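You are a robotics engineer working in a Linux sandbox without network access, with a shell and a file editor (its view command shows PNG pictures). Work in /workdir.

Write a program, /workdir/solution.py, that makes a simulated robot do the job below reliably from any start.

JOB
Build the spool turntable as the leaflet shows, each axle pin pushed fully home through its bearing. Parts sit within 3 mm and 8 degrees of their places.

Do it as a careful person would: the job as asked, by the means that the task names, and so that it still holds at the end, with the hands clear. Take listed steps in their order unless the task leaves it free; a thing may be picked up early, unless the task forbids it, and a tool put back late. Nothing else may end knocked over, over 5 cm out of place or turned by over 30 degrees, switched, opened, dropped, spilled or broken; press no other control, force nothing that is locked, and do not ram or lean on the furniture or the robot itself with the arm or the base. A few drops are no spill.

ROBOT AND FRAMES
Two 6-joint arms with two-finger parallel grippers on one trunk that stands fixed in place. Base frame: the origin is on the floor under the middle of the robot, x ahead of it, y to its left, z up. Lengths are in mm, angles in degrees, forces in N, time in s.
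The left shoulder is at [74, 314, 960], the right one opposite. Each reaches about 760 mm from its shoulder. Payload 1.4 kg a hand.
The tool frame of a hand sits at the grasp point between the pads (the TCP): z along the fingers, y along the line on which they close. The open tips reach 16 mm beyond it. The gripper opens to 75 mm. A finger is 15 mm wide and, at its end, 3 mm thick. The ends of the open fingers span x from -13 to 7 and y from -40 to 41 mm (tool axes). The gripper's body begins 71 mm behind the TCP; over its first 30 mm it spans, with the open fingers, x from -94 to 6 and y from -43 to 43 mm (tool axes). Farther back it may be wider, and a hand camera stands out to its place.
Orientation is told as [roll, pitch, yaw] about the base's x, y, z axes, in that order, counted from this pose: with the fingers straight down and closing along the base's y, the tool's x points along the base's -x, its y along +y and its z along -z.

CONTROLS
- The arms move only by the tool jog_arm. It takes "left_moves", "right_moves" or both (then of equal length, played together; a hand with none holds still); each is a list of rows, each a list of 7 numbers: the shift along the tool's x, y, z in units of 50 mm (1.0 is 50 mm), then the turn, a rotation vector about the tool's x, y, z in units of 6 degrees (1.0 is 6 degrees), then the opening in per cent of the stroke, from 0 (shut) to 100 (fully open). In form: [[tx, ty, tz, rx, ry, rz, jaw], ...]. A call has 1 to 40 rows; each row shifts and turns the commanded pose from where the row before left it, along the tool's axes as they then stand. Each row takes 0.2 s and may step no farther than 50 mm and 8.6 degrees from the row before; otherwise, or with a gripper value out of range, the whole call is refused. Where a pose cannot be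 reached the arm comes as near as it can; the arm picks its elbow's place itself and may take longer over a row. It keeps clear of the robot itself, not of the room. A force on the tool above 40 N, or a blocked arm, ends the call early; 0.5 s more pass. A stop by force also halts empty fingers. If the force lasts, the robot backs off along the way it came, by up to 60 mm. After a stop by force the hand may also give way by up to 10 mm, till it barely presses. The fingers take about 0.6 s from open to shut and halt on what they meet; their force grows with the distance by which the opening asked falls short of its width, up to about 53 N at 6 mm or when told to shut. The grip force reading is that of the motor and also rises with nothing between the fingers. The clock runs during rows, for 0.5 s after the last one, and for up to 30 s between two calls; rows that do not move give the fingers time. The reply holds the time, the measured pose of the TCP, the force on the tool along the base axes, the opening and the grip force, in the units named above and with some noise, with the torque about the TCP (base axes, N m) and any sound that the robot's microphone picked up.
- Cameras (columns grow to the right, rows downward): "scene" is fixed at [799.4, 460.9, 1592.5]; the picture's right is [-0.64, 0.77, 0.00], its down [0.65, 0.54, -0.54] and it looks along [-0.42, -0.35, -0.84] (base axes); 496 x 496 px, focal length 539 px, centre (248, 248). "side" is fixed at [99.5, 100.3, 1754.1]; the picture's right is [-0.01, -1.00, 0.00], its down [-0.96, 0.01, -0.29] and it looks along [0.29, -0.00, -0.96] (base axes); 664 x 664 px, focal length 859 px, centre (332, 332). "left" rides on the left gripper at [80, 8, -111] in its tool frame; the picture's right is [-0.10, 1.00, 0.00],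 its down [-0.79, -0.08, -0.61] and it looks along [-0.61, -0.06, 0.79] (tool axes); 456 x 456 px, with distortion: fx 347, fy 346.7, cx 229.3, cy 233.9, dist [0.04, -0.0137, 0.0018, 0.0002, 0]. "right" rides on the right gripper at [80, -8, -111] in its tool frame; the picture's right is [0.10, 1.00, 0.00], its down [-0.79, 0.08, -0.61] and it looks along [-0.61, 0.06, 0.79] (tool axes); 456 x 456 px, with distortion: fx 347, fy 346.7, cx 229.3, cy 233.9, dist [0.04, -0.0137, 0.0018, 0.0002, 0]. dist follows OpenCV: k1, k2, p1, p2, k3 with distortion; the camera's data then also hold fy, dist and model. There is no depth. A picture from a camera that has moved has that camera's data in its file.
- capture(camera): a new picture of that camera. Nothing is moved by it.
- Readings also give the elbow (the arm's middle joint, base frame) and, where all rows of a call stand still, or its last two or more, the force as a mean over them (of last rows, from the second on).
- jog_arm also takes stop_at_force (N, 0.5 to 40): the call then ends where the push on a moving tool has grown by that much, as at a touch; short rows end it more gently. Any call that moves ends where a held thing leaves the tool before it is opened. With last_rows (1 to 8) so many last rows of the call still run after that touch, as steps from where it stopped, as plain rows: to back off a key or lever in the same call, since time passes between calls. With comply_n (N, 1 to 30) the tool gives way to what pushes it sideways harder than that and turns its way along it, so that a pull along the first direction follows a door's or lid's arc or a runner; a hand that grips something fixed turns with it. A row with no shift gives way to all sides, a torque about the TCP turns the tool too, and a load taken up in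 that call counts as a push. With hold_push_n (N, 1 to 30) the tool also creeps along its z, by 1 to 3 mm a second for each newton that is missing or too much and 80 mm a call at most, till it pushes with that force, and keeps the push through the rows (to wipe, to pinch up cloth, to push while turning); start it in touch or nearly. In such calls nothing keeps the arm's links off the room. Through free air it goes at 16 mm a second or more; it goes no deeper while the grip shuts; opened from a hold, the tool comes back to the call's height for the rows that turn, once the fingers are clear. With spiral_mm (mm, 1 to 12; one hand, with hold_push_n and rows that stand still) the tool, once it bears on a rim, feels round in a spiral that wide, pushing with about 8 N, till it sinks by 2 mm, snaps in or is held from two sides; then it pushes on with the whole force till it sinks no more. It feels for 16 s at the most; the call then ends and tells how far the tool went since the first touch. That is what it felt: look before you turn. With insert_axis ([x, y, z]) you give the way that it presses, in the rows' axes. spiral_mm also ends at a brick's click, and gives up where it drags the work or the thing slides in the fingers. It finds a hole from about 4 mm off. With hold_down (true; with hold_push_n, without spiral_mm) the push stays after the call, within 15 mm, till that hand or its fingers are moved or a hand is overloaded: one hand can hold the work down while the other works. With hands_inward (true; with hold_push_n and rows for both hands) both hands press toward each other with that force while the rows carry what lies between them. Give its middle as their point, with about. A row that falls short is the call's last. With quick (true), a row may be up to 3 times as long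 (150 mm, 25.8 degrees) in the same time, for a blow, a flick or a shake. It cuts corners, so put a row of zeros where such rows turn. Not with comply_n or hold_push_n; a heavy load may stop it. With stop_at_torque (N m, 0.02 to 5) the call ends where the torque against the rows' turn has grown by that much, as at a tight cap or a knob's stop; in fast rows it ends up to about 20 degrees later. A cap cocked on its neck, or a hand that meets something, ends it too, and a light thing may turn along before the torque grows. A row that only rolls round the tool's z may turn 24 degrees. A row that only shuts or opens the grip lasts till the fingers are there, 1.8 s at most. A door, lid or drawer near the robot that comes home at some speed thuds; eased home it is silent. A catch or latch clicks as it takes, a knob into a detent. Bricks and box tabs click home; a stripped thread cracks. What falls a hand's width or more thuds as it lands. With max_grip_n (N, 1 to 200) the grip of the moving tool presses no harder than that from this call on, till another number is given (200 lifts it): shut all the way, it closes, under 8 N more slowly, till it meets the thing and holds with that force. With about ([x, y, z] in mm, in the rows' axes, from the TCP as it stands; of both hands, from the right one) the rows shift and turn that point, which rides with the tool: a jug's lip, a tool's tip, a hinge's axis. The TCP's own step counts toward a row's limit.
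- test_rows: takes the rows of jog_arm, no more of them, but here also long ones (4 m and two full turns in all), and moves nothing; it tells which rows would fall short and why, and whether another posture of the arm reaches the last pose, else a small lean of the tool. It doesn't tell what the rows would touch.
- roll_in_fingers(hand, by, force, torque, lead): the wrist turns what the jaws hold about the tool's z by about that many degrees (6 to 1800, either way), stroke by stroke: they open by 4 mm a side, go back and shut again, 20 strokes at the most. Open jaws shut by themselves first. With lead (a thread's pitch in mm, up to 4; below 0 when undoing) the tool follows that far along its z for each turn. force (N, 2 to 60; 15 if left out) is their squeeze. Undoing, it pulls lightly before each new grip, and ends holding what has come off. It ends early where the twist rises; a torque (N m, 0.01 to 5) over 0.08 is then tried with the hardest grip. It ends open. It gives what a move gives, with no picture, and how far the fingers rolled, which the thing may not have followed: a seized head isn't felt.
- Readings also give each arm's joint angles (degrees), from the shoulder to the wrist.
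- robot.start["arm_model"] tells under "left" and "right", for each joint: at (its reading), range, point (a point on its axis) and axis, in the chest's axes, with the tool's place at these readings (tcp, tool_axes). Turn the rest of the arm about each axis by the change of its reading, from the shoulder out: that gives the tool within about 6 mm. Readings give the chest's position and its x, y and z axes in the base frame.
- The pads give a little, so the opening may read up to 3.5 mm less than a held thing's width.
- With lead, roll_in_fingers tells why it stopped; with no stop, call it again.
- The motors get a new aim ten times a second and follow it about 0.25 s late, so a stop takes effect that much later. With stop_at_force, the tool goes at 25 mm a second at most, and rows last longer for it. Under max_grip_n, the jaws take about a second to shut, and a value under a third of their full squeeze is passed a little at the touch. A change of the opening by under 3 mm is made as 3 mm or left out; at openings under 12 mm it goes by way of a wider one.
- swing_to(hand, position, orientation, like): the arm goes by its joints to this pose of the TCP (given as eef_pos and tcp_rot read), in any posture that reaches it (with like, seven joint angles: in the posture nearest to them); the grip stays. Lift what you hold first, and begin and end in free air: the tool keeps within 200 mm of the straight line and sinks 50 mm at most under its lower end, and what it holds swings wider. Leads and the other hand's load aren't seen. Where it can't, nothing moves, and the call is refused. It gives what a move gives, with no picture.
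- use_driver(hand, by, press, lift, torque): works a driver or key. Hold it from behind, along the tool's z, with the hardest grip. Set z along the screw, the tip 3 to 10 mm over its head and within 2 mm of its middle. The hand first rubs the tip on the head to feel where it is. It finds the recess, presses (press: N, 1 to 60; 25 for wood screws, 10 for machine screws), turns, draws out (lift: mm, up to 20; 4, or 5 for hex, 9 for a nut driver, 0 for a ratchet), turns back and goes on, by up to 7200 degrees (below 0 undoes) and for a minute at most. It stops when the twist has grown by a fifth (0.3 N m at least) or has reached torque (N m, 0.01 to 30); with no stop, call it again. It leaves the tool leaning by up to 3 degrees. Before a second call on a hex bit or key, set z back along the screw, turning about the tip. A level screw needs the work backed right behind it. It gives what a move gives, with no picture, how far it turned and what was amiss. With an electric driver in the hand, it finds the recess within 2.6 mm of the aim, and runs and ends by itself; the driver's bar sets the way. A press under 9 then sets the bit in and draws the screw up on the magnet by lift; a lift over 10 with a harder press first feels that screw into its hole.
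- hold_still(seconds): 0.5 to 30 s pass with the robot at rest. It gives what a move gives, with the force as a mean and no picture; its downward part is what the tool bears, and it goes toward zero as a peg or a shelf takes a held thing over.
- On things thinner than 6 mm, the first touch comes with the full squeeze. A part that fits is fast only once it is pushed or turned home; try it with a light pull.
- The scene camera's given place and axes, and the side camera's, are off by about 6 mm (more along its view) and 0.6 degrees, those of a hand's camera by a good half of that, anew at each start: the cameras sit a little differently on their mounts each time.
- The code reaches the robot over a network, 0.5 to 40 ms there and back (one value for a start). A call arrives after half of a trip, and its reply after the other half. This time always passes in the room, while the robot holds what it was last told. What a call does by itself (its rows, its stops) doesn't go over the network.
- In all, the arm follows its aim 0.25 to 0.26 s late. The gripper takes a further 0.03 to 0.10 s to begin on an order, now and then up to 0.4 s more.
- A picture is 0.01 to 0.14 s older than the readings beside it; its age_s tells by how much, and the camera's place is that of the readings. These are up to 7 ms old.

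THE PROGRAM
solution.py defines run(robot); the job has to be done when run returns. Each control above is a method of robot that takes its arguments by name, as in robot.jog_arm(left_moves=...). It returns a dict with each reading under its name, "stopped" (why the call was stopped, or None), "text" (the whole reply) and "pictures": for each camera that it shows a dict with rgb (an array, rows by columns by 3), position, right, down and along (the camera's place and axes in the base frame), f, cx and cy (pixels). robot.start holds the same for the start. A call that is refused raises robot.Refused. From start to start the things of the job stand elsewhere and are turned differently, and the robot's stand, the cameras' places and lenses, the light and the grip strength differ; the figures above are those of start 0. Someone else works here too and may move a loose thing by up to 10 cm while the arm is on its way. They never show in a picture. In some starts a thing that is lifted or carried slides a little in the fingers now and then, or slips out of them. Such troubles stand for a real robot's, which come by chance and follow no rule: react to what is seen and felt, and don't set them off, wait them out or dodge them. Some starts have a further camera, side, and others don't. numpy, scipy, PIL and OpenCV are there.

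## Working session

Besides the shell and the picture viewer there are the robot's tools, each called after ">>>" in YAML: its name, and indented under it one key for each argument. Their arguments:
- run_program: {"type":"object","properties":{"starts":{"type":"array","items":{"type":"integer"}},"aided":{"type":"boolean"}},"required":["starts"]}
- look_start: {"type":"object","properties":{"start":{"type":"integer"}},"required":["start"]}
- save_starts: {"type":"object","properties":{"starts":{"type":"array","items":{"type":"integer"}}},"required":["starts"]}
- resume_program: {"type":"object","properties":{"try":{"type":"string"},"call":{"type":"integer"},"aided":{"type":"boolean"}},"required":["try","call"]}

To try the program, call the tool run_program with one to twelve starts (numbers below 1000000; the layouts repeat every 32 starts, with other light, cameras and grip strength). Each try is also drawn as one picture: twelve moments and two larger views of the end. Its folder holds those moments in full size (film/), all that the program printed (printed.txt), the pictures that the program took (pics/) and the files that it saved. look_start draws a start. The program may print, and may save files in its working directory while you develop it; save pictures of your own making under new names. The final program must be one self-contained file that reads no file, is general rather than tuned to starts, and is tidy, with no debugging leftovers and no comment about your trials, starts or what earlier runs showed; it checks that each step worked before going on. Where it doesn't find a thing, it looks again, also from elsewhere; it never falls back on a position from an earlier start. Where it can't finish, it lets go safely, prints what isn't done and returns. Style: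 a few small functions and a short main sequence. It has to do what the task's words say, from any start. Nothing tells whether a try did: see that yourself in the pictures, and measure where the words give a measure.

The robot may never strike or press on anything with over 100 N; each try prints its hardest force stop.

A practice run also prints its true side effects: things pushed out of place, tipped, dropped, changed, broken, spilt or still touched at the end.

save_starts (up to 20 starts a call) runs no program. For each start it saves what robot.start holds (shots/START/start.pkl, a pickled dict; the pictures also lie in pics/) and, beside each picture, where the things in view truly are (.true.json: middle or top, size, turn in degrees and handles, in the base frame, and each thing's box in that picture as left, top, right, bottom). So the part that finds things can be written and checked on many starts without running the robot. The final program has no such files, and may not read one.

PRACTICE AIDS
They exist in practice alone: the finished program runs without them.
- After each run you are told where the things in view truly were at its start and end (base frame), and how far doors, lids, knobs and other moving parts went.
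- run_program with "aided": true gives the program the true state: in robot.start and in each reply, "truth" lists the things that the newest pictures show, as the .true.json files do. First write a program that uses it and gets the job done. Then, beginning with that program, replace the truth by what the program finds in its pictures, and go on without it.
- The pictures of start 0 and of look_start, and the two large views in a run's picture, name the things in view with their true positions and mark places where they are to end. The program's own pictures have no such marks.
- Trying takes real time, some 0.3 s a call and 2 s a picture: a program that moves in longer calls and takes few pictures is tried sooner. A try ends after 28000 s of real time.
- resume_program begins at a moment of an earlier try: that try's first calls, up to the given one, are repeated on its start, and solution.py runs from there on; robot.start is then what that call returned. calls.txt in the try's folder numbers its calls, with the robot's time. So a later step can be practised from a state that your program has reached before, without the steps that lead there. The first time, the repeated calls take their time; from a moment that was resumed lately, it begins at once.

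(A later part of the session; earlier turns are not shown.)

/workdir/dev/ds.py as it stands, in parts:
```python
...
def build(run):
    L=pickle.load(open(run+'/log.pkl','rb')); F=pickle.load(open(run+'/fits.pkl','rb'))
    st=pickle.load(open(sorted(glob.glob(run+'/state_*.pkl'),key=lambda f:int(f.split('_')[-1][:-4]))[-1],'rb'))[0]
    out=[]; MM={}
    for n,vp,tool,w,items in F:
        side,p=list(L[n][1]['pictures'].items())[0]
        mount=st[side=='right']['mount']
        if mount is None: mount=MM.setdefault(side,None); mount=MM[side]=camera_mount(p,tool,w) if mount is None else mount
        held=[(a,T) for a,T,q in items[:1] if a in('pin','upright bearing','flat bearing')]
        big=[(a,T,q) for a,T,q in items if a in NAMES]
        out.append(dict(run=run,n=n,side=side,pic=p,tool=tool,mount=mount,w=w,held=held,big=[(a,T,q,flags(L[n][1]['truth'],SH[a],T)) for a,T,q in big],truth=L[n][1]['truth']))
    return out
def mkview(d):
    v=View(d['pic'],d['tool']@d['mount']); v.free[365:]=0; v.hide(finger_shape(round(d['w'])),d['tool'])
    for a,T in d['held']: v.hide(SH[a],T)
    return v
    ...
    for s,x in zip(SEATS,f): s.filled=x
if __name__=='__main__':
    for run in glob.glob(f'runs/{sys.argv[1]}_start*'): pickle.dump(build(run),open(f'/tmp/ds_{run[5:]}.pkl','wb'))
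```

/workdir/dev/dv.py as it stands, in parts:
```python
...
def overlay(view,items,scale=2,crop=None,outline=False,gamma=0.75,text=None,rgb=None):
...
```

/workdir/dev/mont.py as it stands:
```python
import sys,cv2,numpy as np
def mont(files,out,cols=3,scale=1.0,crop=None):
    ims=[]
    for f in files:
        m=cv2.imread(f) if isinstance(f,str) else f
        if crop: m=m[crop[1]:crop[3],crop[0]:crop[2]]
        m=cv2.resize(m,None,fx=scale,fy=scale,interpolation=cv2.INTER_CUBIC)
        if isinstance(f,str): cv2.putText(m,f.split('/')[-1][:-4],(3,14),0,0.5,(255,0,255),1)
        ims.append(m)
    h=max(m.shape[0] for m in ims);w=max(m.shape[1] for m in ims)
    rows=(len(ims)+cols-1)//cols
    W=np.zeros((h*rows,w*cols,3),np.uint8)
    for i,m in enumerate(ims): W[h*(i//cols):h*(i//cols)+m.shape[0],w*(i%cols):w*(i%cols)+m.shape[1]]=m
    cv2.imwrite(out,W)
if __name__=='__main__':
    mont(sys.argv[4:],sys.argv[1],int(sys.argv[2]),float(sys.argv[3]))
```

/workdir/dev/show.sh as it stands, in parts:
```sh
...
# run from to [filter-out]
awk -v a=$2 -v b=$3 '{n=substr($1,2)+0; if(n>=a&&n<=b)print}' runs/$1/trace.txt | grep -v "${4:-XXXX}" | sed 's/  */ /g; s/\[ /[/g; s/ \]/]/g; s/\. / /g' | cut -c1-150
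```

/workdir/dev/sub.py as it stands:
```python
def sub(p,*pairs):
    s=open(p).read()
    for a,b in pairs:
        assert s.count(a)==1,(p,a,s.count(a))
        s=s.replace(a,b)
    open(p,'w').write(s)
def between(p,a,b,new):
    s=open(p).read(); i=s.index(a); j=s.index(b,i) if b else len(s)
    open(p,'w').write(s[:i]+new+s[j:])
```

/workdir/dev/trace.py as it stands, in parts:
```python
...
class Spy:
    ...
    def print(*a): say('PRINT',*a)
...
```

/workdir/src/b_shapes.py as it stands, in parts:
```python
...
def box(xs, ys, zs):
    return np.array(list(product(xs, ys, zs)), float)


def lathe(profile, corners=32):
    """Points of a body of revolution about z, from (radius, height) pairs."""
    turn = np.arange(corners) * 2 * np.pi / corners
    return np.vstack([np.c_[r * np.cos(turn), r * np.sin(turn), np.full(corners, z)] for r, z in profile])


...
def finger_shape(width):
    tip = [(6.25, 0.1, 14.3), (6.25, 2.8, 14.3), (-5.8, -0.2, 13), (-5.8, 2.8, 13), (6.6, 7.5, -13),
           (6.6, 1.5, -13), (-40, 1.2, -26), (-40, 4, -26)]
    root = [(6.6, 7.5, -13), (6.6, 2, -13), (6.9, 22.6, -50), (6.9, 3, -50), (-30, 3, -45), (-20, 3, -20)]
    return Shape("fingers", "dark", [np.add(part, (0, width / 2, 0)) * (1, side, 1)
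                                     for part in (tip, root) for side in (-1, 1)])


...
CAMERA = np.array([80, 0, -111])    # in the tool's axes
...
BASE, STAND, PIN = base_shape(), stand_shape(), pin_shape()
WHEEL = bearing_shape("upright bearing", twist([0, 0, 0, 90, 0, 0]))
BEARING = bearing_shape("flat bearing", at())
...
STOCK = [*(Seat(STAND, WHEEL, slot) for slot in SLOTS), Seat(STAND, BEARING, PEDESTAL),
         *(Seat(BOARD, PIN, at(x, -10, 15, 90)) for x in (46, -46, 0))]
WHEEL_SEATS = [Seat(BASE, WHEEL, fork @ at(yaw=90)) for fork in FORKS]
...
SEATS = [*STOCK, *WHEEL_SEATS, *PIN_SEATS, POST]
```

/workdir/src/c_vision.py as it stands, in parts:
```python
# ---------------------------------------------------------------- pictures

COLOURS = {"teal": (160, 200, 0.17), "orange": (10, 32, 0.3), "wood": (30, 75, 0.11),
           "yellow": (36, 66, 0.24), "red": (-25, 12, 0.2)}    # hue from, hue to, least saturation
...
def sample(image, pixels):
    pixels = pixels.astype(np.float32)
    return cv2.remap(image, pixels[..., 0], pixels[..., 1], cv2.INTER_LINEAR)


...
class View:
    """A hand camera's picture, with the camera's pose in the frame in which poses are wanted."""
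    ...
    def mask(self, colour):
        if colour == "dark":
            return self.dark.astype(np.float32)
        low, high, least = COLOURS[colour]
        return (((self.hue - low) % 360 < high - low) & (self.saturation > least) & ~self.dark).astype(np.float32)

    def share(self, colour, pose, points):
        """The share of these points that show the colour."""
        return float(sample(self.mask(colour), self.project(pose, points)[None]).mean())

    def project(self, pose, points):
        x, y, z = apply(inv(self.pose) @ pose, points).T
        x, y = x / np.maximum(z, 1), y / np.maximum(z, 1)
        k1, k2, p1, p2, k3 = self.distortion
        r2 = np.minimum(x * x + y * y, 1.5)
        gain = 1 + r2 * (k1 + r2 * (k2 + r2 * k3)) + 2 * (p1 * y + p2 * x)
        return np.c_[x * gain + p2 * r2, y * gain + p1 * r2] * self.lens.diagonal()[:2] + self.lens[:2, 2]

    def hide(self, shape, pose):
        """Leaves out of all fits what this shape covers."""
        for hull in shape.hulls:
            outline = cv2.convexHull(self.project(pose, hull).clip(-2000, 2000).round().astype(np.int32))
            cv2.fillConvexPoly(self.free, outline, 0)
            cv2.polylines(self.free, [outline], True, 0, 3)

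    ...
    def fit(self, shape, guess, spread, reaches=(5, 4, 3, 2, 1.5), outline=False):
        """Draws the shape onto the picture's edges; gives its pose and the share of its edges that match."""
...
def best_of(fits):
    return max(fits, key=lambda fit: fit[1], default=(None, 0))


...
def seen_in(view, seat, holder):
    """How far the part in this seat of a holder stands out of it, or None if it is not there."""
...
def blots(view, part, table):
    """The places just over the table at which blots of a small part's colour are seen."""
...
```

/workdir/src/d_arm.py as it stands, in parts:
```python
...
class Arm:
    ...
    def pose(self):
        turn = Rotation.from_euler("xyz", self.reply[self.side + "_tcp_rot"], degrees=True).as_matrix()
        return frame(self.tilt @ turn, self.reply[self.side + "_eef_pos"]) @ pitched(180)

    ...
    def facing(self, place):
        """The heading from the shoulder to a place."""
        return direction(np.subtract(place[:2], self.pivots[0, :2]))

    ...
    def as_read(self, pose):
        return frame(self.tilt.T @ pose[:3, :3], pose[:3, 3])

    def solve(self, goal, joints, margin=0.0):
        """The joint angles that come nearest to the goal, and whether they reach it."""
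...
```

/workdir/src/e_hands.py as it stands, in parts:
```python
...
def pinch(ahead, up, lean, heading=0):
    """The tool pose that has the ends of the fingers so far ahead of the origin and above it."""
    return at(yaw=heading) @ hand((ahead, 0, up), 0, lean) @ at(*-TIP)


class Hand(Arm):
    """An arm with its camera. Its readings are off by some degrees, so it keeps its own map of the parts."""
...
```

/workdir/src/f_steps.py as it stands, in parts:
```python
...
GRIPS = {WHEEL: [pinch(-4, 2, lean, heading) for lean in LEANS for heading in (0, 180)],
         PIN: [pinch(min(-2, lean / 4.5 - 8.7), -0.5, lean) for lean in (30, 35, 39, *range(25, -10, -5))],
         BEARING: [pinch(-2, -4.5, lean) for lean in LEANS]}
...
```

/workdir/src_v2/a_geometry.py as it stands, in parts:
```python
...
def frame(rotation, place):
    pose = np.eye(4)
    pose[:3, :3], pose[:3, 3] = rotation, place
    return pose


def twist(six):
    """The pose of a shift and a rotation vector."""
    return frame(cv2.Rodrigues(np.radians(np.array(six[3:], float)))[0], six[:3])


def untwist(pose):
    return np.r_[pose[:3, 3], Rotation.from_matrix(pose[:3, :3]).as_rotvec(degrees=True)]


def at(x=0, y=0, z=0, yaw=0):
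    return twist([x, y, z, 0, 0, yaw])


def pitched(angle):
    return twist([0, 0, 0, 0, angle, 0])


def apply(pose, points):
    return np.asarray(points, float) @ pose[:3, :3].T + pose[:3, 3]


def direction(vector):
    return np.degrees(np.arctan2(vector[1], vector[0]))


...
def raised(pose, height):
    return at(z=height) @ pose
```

```bash
cd /workdir; cat > /tmp/a.py <<'E'
exec(open('dev/dv.py').read())
class R: pass
run='runs/023_start3223'
L=pickle.load(open(run+'/log.pkl','rb')); r=R(); r.start=L[0][1]
st=pickle.load(open(sorted(glob.glob(run+'/state_*.pkl'))[-1],'rb'))[0][0]
h=Hand(r,'left'); h.tilt=st['tilt']; K=st['known']['pin board']; print(K[:3,3],direction(K[:3,0]), untwist(frame(h.tilt,0)))
for seat in STOCK[4:]:
    print('pin',(K@seat.pose)[:3,3],direction((K@seat.pose)[:3,0]))
    for lean in (39,30,20,10,5,0,-5,-10,-15,-20):
        T=K@seat.pose@pinch(min(-2, lean / 4.5 - 8.7), -0.5, lean)
        o=[]
        for g in (T,raised(T,60)):
            j,ok=h.solve(g,np.array([-h.facing(g[:3,3]),30,100,30,90,0]),5); o+=[j.round(),ok,apply(h.as_read(g),CAMERA).round()]
        print(lean,*o)
print(h.limits)
E
python3 /tmp/a.py
```

```text
[294.17 314.1  715.92] -107.18109310552309 [ 0.    0.    0.   -2.28  2.25 -0.09]
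pin [271.02 273.1  730.92] -17.181093158152667
39 [  4. -24. 160. -21.  84. -12.] False [136. 313. 777.] [  4. -36. 160.   1.  84. -12.] False [136. 313. 837.]
30 [  7.   4. 160. -27.  87. -10.] False [144. 309. 798.] [  7. -19. 160.   1.  87. -10.] False [144. 309. 858.]
20 [  8.  10. 160. -14.  89.  -9.] False [155. 305. 819.] [  8.  -9. 157.  10.  89.  -9.] True [155. 305. 879.]
10 [ 10.  15. 152.   1.  91.  -8.] True [169. 300. 838.] [ 10.  -0. 148.  21.  91.  -8.] True [169. 300. 898.]
5 [ 10.  18. 147.   8.  92.  -7.] True [177. 297. 846.] [ 10.   4. 143.  26.  92.  -7.] True [177. 297. 906.]
0 [ 11.  22. 142.  14.  93.  -7.] True [186. 294. 854.] [ 11.   9. 138.  31.  93.  -7.] True [186. 294. 914.]
-5 [ 11.  26. 137.  20.  93.  -6.] True [195. 290. 860.] [ 11.  14. 134.  36.  93.  -6.] True [195. 290. 920.]
-10 [ 11.  30. 132.  26.  94.  -5.] True [205. 287. 865.] [ 11.  19. 129.  40.  94.  -5.] True [205. 287. 925.]
-15 [ 11.  34. 127.  32.  94.  -5.] True [215. 284. 870.] [ 11.  23. 125.  45.  94.  -5.] True [215. 284. 930.]
-20 [ 11.  39. 122.  38.  94.  -4.] True [226. 280. 873.] [ 11.  28. 120.  50.  94.  -4.] True [226. 280. 933.]
pin [298.2  361.   730.92] -17.181093158152667
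39 [-26.  15. 160. -37.  65. -37.] False [163. 401. 777.] [-26.  -9. 160.  -9.  65. -37.] False [163. 401. 837.]
30 [-21.  14. 160. -23.  73. -35.] False [171. 397. 798.] [-21.  -6. 158.   1.  73. -35.] True [171. 397. 858.]
20 [-16.  15. 154.  -9.  81. -32.] True [182. 393. 819.] [-16.  -1. 149.  12.  81. -32.] True [182. 393. 879.]
10 [-12.  19. 145.   4.  87. -29.] True [196. 388. 838.] [-12.   6. 141.  22.  87. -29.] True [196. 388. 898.]
5 [-10.  22. 140.  10.  90. -28.] True [204. 385. 846.] [-10.  10. 137.  26.  90. -28.] True [204. 385. 906.]
0 [ -9.  25. 136.  16.  92. -26.] True [213. 382. 854.] [ -9.  14. 132.  31.  92. -26.] True [213. 382. 914.]
-5 [ -8.  29. 131.  22.  94. -25.] True [222. 378. 860.] [ -8.  18. 128.  36.  94. -25.] True [222. 378. 920.]
-10 [ -7.  33. 126.  28.  96. -23.] True [232. 375. 865.] [ -7.  22. 123.  41.  96. -23.] True [232. 375. 925.]
-15 [ -6.  37. 121.  34.  98. -22.] True [243. 372. 870.] [ -6.  27. 119.  46.  98. -22.] True [243. 372. 930.]
-20 [ -5.  41. 116.  39.  99. -20.] True [253. 368. 873.] [ -5.  31. 114.  51.  99. -20.] True [253. 368. 933.]
pin [284.61 317.05 730.92] -17.181093158152667
39 [-13.   3. 160. -38.  73. -26.] False [149. 357. 777.] [-13. -23. 160.  -6.  73. -26.] False [149. 357. 837.]
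30 [ -9.   9. 160. -27.  79. -24.] False [158. 353. 798.] [ -9. -13. 160.  -0.  79. -24.] False [158. 353. 858.]
20 [ -5.  12. 159. -12.  85. -21.] True [168. 349. 819.] [ -5.  -6. 154.  11.  85. -21.] True [168. 349. 879.]
10 [ -2.  17. 150.   2.  89. -19.] True [182. 344. 838.] [ -2.   2. 145.  21.  89. -19.] True [182. 344. 898.]
5 [ -1.  20. 145.   9.  91. -18.] True [191. 341. 846.] [ -1.   6. 141.  26.  91. -18.] True [191. 341. 906.]
0 [  0.  23. 140.  15.  92. -17.] True [199. 338. 854.] [  0.  11. 136.  31.  92. -17.] True [199. 338. 914.]
-5 [  1.  27. 135.  21.  94. -16.] True [209. 334. 860.] [  1.  15. 132.  36.  94. -16.] True [209. 334. 920.]
-10 [  2.  31. 130.  27.  95. -15.] True [219. 331. 865.] [  2.  20. 127.  40.  95. -15.] True [219. 331. 925.]
-15 [  2.  35. 125.  33.  96. -14.] True [229. 328. 870.] [  2.  24. 123.  45.  96. -14.] True [229. 328. 930.]
-20 [  3.  39. 120.  38.  97. -13.] True [240. 324. 873.] [  3.  29. 118.  50.  97. -13.] True [240. 324. 933.]
[[-148.  173.]
 [ -88.  118.]
 [   2.  175.]
 [ -88.   88.]
 [   2.  178.]
 [-118.  118.]]
```

```bash
cd /workdir; cat > /tmp/a.py <<'E'
exec(open('dev/sub.py').read())
sub('src/c_vision.py',('"orange": (10, 32, 0.3)','"orange": (10, 32, 0.16)'))
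sub('src/f_steps.py',('pinch(min(-2, lean / 4.5 - 8.7), -0.5, lean) for lean in (30, 35, 39, *range(25, -10, -5))','pinch(np.clip(lean / 4.5 - 8.7, -9, -2), -0.5, lean) for lean in (30, 35, 39, *range(25, -20, -5))'))
exec(open('dev/dv.py').read())
L=pickle.load(open('runs/023_start3230/log.pkl','rb'))
print([t for t in L[-5][1].get('truth') or L[-4][1]['truth']][:3])
# where do leaflet drawings project
for run in sorted(glob.glob('runs/0[12][903]_start*'))[:30]:
    try: F=pickle.load(open(run+'/fits.pkl','rb')); L=pickle.load(open(run+'/log.pkl','rb'))
    except: continue
    o=[]
    for n,vp,tool,w,items in F[:3]:
        side,p=list(L[n][1]['pictures'].items())[0]
        v=View(p,vp); v.free[365:]=0; v.hide(finger_shape(round(w)),tool)
        m=(v.mask('orange')*v.free).astype(np.uint8); m=cv2.erode(m,np.ones((5,5)))
        k,lab,s,c=cv2.connectedComponentsWithStats(m)
        for i in range(1,k):
            if s[i,4]>300:
                ray=vp[:3,:3]@(*cv2.undistortPoints(c[i],v.lens,v.distortion).ravel(),1); P=vp[:3,3]+ray*(730-vp[2,3])/ray[2]; o.append(tuple(int(x) for x in P[:2]))
    print(run[5:],o)
E
python3 /tmp/a.py
```

```text
[{'name': 'teal turntable base', 'centre': [497.0, 53.0, 748.0], 'size': [120.0, 120.0, 37.0], 'yaw': 167.0, 'tilt': 0, 'foot_top_z': [730.0, 767.0]}, {'name': 'skate bearing', 'centre': [477.0, 37.0, 738.0], 'size': [22.0, 22.0, 7.0], 'yaw': -148.0, 'tilt': 0, 'foot_top_z': [735.0, 742.0]}, {'name': 'yellow axle pin', 'centre': [396.0, 197.0, 737.0], 'size': [14.0, 14.0, 35.0], 'yaw': 94.0, 'tilt': 90, 'foot_top_z': [730.0, 744.0]}]
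013_start0 [(552, -205), (757, 204), (1063, -189), (781, 70), (822, 259), (585, -235)]
019_start10027 [(377, -176), (671, 203), (741, 359), (1135, -109), (720, 181), (723, 421), (746, 545), (349, -183)]
019_start1005 [(482, -260), (770, 47), (762, 52), (778, 334), (796, 200), (490, -266), (783, 210), (745, 9)]
019_start2021 [(497, -292), (818, 66), (814, 39), (856, 196), (842, 330), (475, -296), (558, -286)]
019_start3018 [(494, -343), (811, 44), (846, 105), (840, 263), (480, -340), (834, 193), (800, -37)]
019_start4012 [(511, -146), (502, -145), (863, 189), (524, -94), (866, 115), (919, 299)]
019_start5001 [(494, -174), (1045, -169), (545, -113), (769, 106), (798, 289), (502, -156), (806, 165)]
019_start6015 [(472, -237), (718, 320), (1099, -152), (512, -215), (738, 113), (724, 462), (468, -222), (695, 101)]
019_start7028 [(508, -239), (809, 149), (852, 307), (518, -211), (2009, -1031)]
019_start8010 [(494, -343), (810, 42), (847, 106), (842, 264), (478, -340), (843, 177), (801, -40)]
019_start9035 [(364, -184), (633, 170), (677, 160), (691, 373), (693, 482), (353, -186)]
020_start3208 [(510, -257), (764, 351), (972, -202), (753, 88), (787, 268), (750, 58), (537, -278)]
020_start3214 [(477, -346), (756, 18), (774, 368), (763, 317), (780, 161), (497, -335), (783, 180), (750, -8)]
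020_start3215 [(544, -164), (591, -129), (878, 103), (891, 286), (558, -156)]
020_start3216 [(448, -107), (679, 272), (1001, 6), (468, -101), (648, 261), (722, 474), (1078, 21), (487, -73), (701, 210), (703, 530)]
020_start3217 [(514, -100), (512, -98), (884, 261), (1396, 48), (526, -82), (873, 185), (919, 339)]
020_start3218 [(456, -196), (1044, -63), (774, 117), (797, 295), (510, -171), (805, 172)]
020_start3219 [(380, -217), (663, 228), (1130, -191), (712, 193), (724, 451), (1176, -323), (362, -216)]
020_start3221 [(517, -264), (863, 84), (907, 264), (944, 130)]
020_start3222 [(518, -278), (820, 70), (817, 365), (844, 240), (563, -240), (859, 83)]
020_start3223 [(373, -143), (648, 246), (999, -38), (454, -117), (646, 258), (1040, -297), (718, 472), (1237, 23), (384, -141)]
020_start3224 [(450, -122), (469, -100), (786, 230), (1330, 26), (448, -112)]
020_start3225 [(484, -256), (757, 87), (793, 271), (791, 85), (549, -257)]
023_start3219 [(380, -217), (663, 228), (1130, -191), (714, 194), (724, 451), (1188, -329), (361, -216)]
023_start3223 [(373, -143), (648, 248), (1000, -48), (454, -117), (647, 260), (716, 471), (1026, -291), (1226, 19), (385, -141)]
023_start3226 [(565, -198), (572, -207), (871, 234), (883, 137), (930, 305)]
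023_start3230 [(509, -204), (979, -223), (758, 122), (799, 301), (789, 106), (859, 324), (847, 568)]
023_start3233 [(452, -263), (787, 189), (779, 335), (708, -4), (843, 259), (809, 54)]
023_start3236 [(488, -226), (820, 72), (511, -199), (819, 95), (869, 265), (466, -268), (488, -187), (745, 70)]
```

```bash
cd /workdir; cat > dev/t9.py <<'E'
exec(open('dev/dv.py').read())
RESTS={WHEEL:[(BEARING,at(z=3.5)),*((WHEEL,at(0,0,11,yaw)) for yaw in range(0,180,30))],
       PIN:[*((PIN,at(0,0,7,yaw)@at(-6)) for yaw in range(0,360,30)),*((PIN,at(0,0,7,yaw)@pitched(-90)) for yaw in (0,30,60))]}
def views(run):
    F=pickle.load(open(run+'/fits.pkl','rb')); L=pickle.load(open(run+'/log.pkl','rb'))
    st,fl=pickle.load(open(sorted(glob.glob(run+'/state_*.pkl'))[-1],'rb'))
    g=[int(l[1:l.index(']')]) for l in open(run+'/trace.txt') if 'GRID' in l][0]
    for n,vp,tool,w,items in F:
        if n<=g: continue
        side,p=list(L[n][1]['pictures'].items())[0]
        v=View(p,vp); v.free[365:]=0; v.hide(finger_shape(round(w)),tool)
        yield n,v,st[0]['known'],fl,L[n][1]['truth']
if __name__=='__main__':
  for run in sys.argv[1:]:
    ims=[]; print(run)
    for n,v,K,fl,T in views('runs/'+run):
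        items=[]; t0=time.time(); table=K['base'][2,3]
        for part in (WHEEL,PIN):
            for place in blots(v,part,table):
                fits=[(*v.fit(shape,at(*place[:2],table)@rest,(8,8,6,4,4,15),(10,7,5,4,3,2,1.5)),shape) for shape,rest in RESTS[part]]
                pose,q,shape=best_of(fits)
                P=pose[:3,3]; d=min((norm(np.array(t['centre'])-apply(pose,(10.5,0,0) if shape is PIN else (0,0,0))),t['centre'],t['tilt']) for t in T if ('axle' if part is PIN else 'skate') in t['name'])
                sh=v.share('yellow',pose,box(*[(-3,0,3)]*3)) if part is PIN else max(v.share('red',pose@shape.rings[k][0]@at(),lathe([(7.7,0)],16)) if 0 else v.share('red',pose@shape.rings[k][0],lathe([(7.7,0)],16)) for k in (0,3))
                if q>.45: print(' ',n,shape.name[:7],f'q{q:.2f} sh{sh:.2f}',P.round(),'near',round(d[0]),d[1:]); items.append((shape,pose))
        ims.append(overlay(v,items,1,(0,0,456,365),text=f'{n} {time.time()-t0:.1f}s'))
    mont(ims,f'/tmp/m_{run}.png',4)
E
python3 dev/t9.py 023_start3230
```

```text
023_start3230
  70 upright q0.64 sh0.31 [460.  16. 739.] near 27 ([477.0, 37.0, 738.0], 0)
  70 upright q0.80 sh0.11 [ 513. -163.  744.] near 203 ([477.0, 37.0, 738.0], 0)
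  70 upright q0.88 sh0.12 [ 327. -268.  742.] near 340 ([477.0, 37.0, 738.0], 0)
  70 pin q0.46 sh0.97 [268. -31. 739.] near 251 ([355.0, 195.0, 745.0], 90)
  72 flat be q0.78 sh0.48 [417. 176. 736.] near 20 ([427.0, 193.0, 733.0], 180)
  72 upright q0.62 sh0.64 [484. 210. 740.] near 26 ([503.0, 229.0, 741.0], 90)
  72 upright q0.64 sh0.98 [445.  90. 742.] near 19 ([453.0, 107.0, 741.0], 90)
  72 flat be q0.73 sh0.89 [470.  16. 737.] near 22 ([477.0, 37.0, 738.0], 0)
  72 pin q0.84 sh1.00 [344. 183. 739.] near 16 ([355.0, 195.0, 745.0], 90)
  72 pin q0.82 sh1.00 [389. 191. 738.] near 18 ([396.0, 197.0, 737.0], 90)
  74 upright q0.70 sh0.97 [497. 222. 742.] near 9 ([503.0, 229.0, 741.0], 90)
  74 pin q0.48 sh0.38 [240. 168. 738.] near 118 ([355.0, 195.0, 745.0], 90)
  74 pin q0.81 sh1.00 [343. 193. 741.] near 13 ([355.0, 195.0, 745.0], 90)
  74 pin q0.51 sh1.00 [476. 342. 739.] near 174 ([396.0, 197.0, 737.0], 90)
  74 pin q0.52 sh1.00 [489. 299. 739.] near 147 ([396.0, 197.0, 737.0], 90)
  74 pin q0.51 sh1.00 [502. 255. 738.] near 131 ([396.0, 197.0, 737.0], 90)
  74 pin q0.48 sh1.00 [534. 213. 740.] near 129 ([396.0, 197.0, 737.0], 90)
  76 pin q0.50 sh1.00 [479. 313. 739.] near 151 ([396.0, 197.0, 737.0], 90)
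  76 pin q0.50 sh1.00 [525. 271. 739.] near 139 ([396.0, 197.0, 737.0], 90)
  78 flat be q0.99 sh1.00 [423. 191. 735.] near 5 ([427.0, 193.0, 733.0], 180)
  78 upright q0.50 sh0.11 [442. 111. 745.] near 12 ([453.0, 107.0, 741.0], 90)
  78 upright q0.77 sh0.89 [501. 224. 741.] near 6 ([503.0, 229.0, 741.0], 90)
  78 pin q0.90 sh1.00 [341. 197. 744.] near 3 ([355.0, 195.0, 745.0], 90)
  78 pin q0.85 sh1.00 [393. 205. 736.] near 4 ([396.0, 197.0, 737.0], 90)
  78 pin q0.51 sh1.00 [494. 300. 739.] near 144 ([396.0, 197.0, 737.0], 90)
  80 flat be q0.97 sh1.00 [426. 182. 734.] near 11 ([427.0, 193.0, 733.0], 180)
  80 upright q0.65 sh0.96 [501. 215. 742.] near 14 ([503.0, 229.0, 741.0], 90)
  80 upright q0.68 sh0.67 [450.  95. 742.] near 12 ([453.0, 107.0, 741.0], 90)
  80 flat be q0.69 sh1.00 [474.  21. 735.] near 17 ([477.0, 37.0, 738.0], 0)
  80 pin q0.51 sh1.00 [364. 186. 729.] near 15 ([355.0, 195.0, 745.0], 90)
  80 pin q0.81 sh1.00 [395. 197. 738.] near 10 ([396.0, 197.0, 737.0], 90)
  80 pin q0.54 sh1.00 [507. 246. 739.] near 123 ([396.0, 197.0, 737.0], 90)
  80 pin q0.77 sh1.00 [587.  -8. 737.] near 20 ([600.0, 16.0, 737.0], 90)
  82 upright q0.48 sh0.19 [447.  95. 742.] near 13 ([453.0, 107.0, 741.0], 90)
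  82 flat be q0.97 sh1.00 [475.  20. 739.] near 17 ([477.0, 37.0, 738.0], 0)
  82 pin q0.70 sh0.56 [589. -10. 738.] near 22 ([600.0, 16.0, 737.0], 90)
  86 flat be q0.74 sh0.38 [481.  22. 736.] near 15 ([477.0, 37.0, 738.0], 0)
  86 pin q0.87 sh1.00 [594.  -6. 741.] near 18 ([600.0, 16.0, 737.0], 90)
  88 upright q0.71 sh0.00 [452. 105. 742.] near 3 ([453.0, 107.0, 741.0], 90)
  88 upright q0.63 sh0.81 [505. 223. 743.] near 7 ([503.0, 229.0, 741.0], 90)
  88 upright q0.46 sh0.15 [477.  34. 742.] near 5 ([477.0, 37.0, 738.0], 0)
  88 upright q0.68 sh0.83 [744. 127. 743.] near 262 ([503.0, 229.0, 741.0], 90)
  88 pin q0.51 sh1.00 [685. 279. 742.] near 285 ([600.0, 16.0, 737.0], 90)
  88 pin q0.89 sh1.00 [586.  -0. 740.] near 13 ([600.0, 16.0, 737.0], 90)
  90 upright q0.60 sh0.03 [503. 222. 743.] near 8 ([503.0, 229.0, 741.0], 90)
  90 pin q0.46 sh1.00 [488. 308. 741.] near 153 ([396.0, 197.0, 737.0], 90)
  90 pin q0.56 sh0.99 [500. 355. 730.] near 198 ([396.0, 197.0, 737.0], 90)
  90 pin q0.56 sh1.00 [692. 268. 737.] near 279 ([600.0, 16.0, 737.0], 90)
```

View /tmp/m_023_start3230.png

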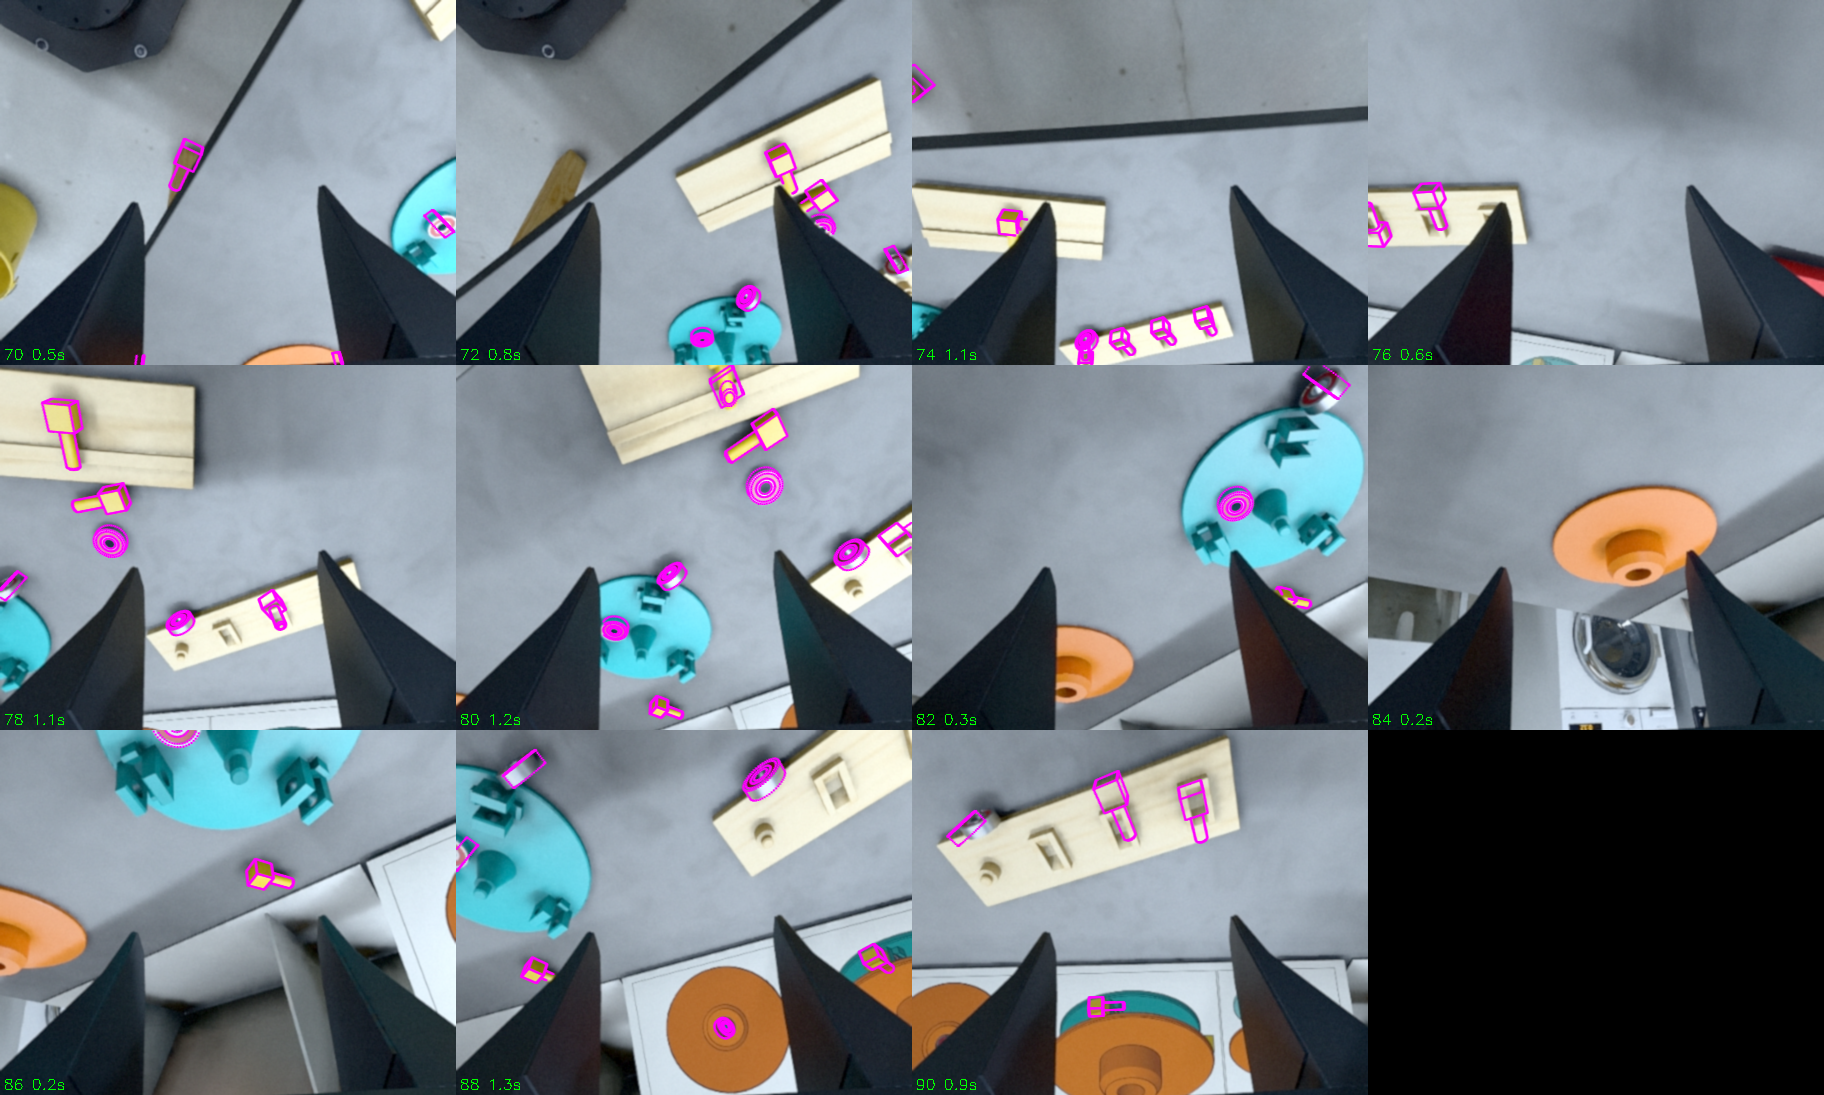

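```bash
cd /workdir; python3 dev/mont.py /tmp/m.png 3 1.2 runs/023_start3219/pics/000_scene.png runs/023_start3223/pics/000_scene.png runs/023_start3230/pics/000_scene.png; cat runs/023_start3219/calls.txt | tail -3
```

```text
103 183.2 s capture
104 186.5 s jog_arm
105 186.5 s capture
```

View /tmp/m.png

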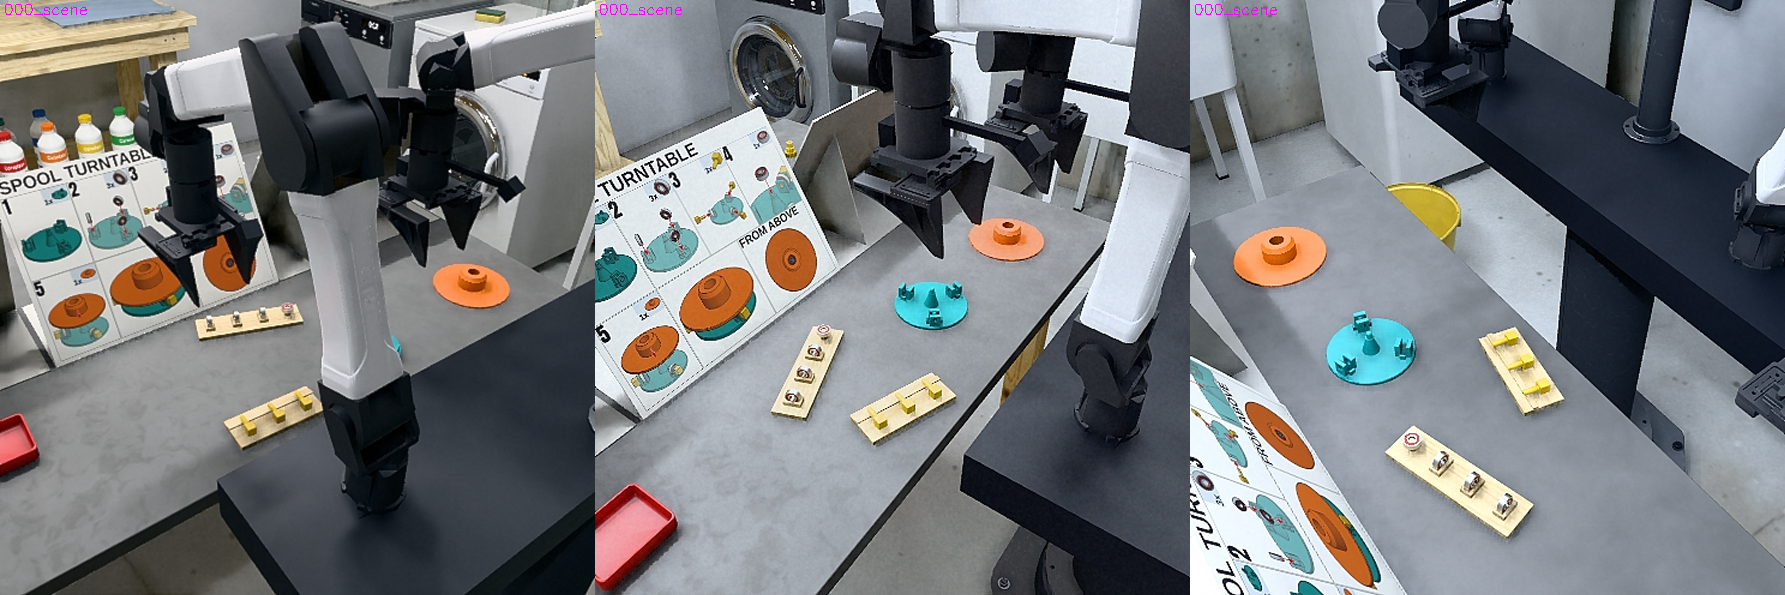

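```bash
cd /workdir; ls /tmp/ds_* 2>/dev/null | wc -l; python3 dev/ds.py 020; cat > /tmp/a.py <<'E'
exec(open('dev/ds.py').read().split("if __name__")[0])
import collections
rng=np.random.default_rng(0); R=collections.defaultdict(list)
for f in sorted(glob.glob('/tmp/ds_020*.pkl'))+sorted(glob.glob('/tmp/ds_019*.pkl')):
    for d in pickle.load(open(f,'rb')):
        if d['side']!='left' or d['held'] or d['tool'][2,3]<790 or d['w']<15: continue
        for a,T,q,fl in d['big']:
            if a!='base' or fl is None or q<.5 or rng.random()>.5: continue
            v=mkview(d)
            if any('platter' in t['name'] and t['centre'][2]>760 for t in d['truth']): continue
            for k,seat in enumerate(SEATS):
                if seat.holder is not BASE: continue
                if seat.part is PIN and rng.random()>.3: continue
                home=T@seat.pose; pin=seat.part is PIN
                starts=[twist([-gap,0,0,roll,0,0]) for gap in range(0,18,2) for roll in (-22,0,22)] if pin else [at()]
                pose,qq=best_of(v.fit(seat.shape,home@s,(2,.5,.5,10,1,1) if pin else (1.5,1.5,1.5,2,2,2),(3,2,1.5)) for s in starts)
                ok=seen_in(v,seat,T) is not None
                R[seat.part.name,fl[k]].append((qq,ok,d['run'][5:],d['n'],k))
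for k,v in sorted(R.items()):
    q=np.array([x[0] for x in v]); print(k,len(v),'ok',np.mean([x[1] for x in v]).round(2),np.percentile(q,[0,5,25,50,75,95,100]).round(2))
    if not k[1]: print('   FP',[(round(x[0],2),*x[2:]) for x in v if x[1]][:12])
E
time python3 /tmp/a.py
```

```text
16
('flat bearing', False) 206 ok 0.0 [0.   0.1  0.14 0.15 0.17 0.2  0.25]
   FP []
('flat bearing', True) 4 ok 1.0 [0.93 0.93 0.95 0.95 0.96 0.96 0.96]
('pin', False) 71 ok 0.0 [0.   0.04 0.22 0.28 0.33 0.44 0.53]
   FP []
('pin', True) 97 ok 0.52 [0.   0.03 0.68 0.8  0.86 0.94 0.98]
('upright bearing', False) 151 ok 0.05 [0.   0.27 0.33 0.39 0.49 0.64 0.77]
   FP [(0.7, '020_start3215', 8, 9), (0.68, '020_start3216', 8, 9), (0.75, '020_start3217', 8, 7), (0.65, '020_start3223', 10, 9), (0.77, '020_start3224', 14, 8), (0.7, '019_start1005', 8, 7), (0.71, '019_start3018', 8, 7)]
('upright bearing', True) 479 ok 0.87 [0.45 0.61 0.68 0.75 0.92 0.97 1.  ]
real	1m10.380s
user	1m9.890s
sys	0m0.732s
```

```bash
cd /workdir; cat > /tmp/a.py <<'E'
exec(open('dev/ds.py').read().split("if __name__")[0])
import collections
rng=np.random.default_rng(0); R=collections.defaultdict(list)
for f in sorted(glob.glob('/tmp/ds_020*.pkl'))+sorted(glob.glob('/tmp/ds_019*.pkl')):
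    for d in pickle.load(open(f,'rb')):
        if d['side']!='left' or d['held'] or d['tool'][2,3]<790 or d['w']<15: continue
        for a,T,q,fl in d['big']:
            if a!='base' or fl is None or q<.5: continue
            v=mkview(d)
            if any('platter' in t['name'] and t['centre'][2]>760 for t in d['truth']): continue
            for k,seat in enumerate(SEATS):
                if seat not in WHEEL_SEATS: continue
                home=T@seat.pose; P=box((-4,-2,0,2,4),(-1,0,1),(7,))
                if sample(v.free,v.project(home,P)[None]).min()<.99: continue
                pose,qq=v.fit(seat.shape,home,(1.5,1.5,1.5,2,2,2),(3,2,1.5))
                R[fl[k]].append((v.share('teal',home,P),qq,d['run'][5:],d['n'],k))
for k,v in sorted(R.items()):
    q=np.array([x[:2] for x in v]); print(k,len(v),np.percentile(q,[0,1,5,25,50,75,95,99,100],axis=0).round(2).T)
    print([(round(x[0],2),round(x[1],2),*x[2:]) for x in v if (x[0]>.5)==k][:20])
E
time python3 /tmp/a.py
```

```text
False 249 [[0.   0.1  0.39 0.89 1.   1.   1.   1.   1.  ]
 [0.15 0.21 0.29 0.33 0.4  0.49 0.64 0.74 0.85]]
[(0.09, 0.28, '020_start3208', 10, 8), (0.23, 0.34, '020_start3208', 19, 8), (0.27, 0.31, '020_start3214', 26, 7), (0.38, 0.26, '020_start3216', 28, 7), (0.5, 0.31, '020_start3219', 31, 7), (0.35, 0.3, '020_start3221', 19, 8), (0.4, 0.32, '020_start3224', 31, 7), (0.0, 0.34, '020_start3225', 12, 8), (0.0, 0.35, '020_start3225', 21, 8), (0.38, 0.34, '019_start1005', 25, 8), (0.26, 0.31, '019_start4012', 21, 8), (0.14, 0.35, '019_start5001', 21, 8), (0.13, 0.29, '019_start5001', 26, 8), (0.11, 0.34, '019_start5001', 35, 8), (0.2, 0.33, '019_start6015', 30, 8), (0.44, 0.22, '019_start9035', 23, 7)]
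True 949 [[0.   0.   0.   0.   0.   0.   0.27 0.42 0.61]
 [0.45 0.56 0.61 0.68 0.75 0.92 0.97 0.99 1.  ]]
[(0.61, 0.71, '019_start3018', 134, 7)]
real	0m22.404s
user	0m22.210s
sys	0m0.500s
```

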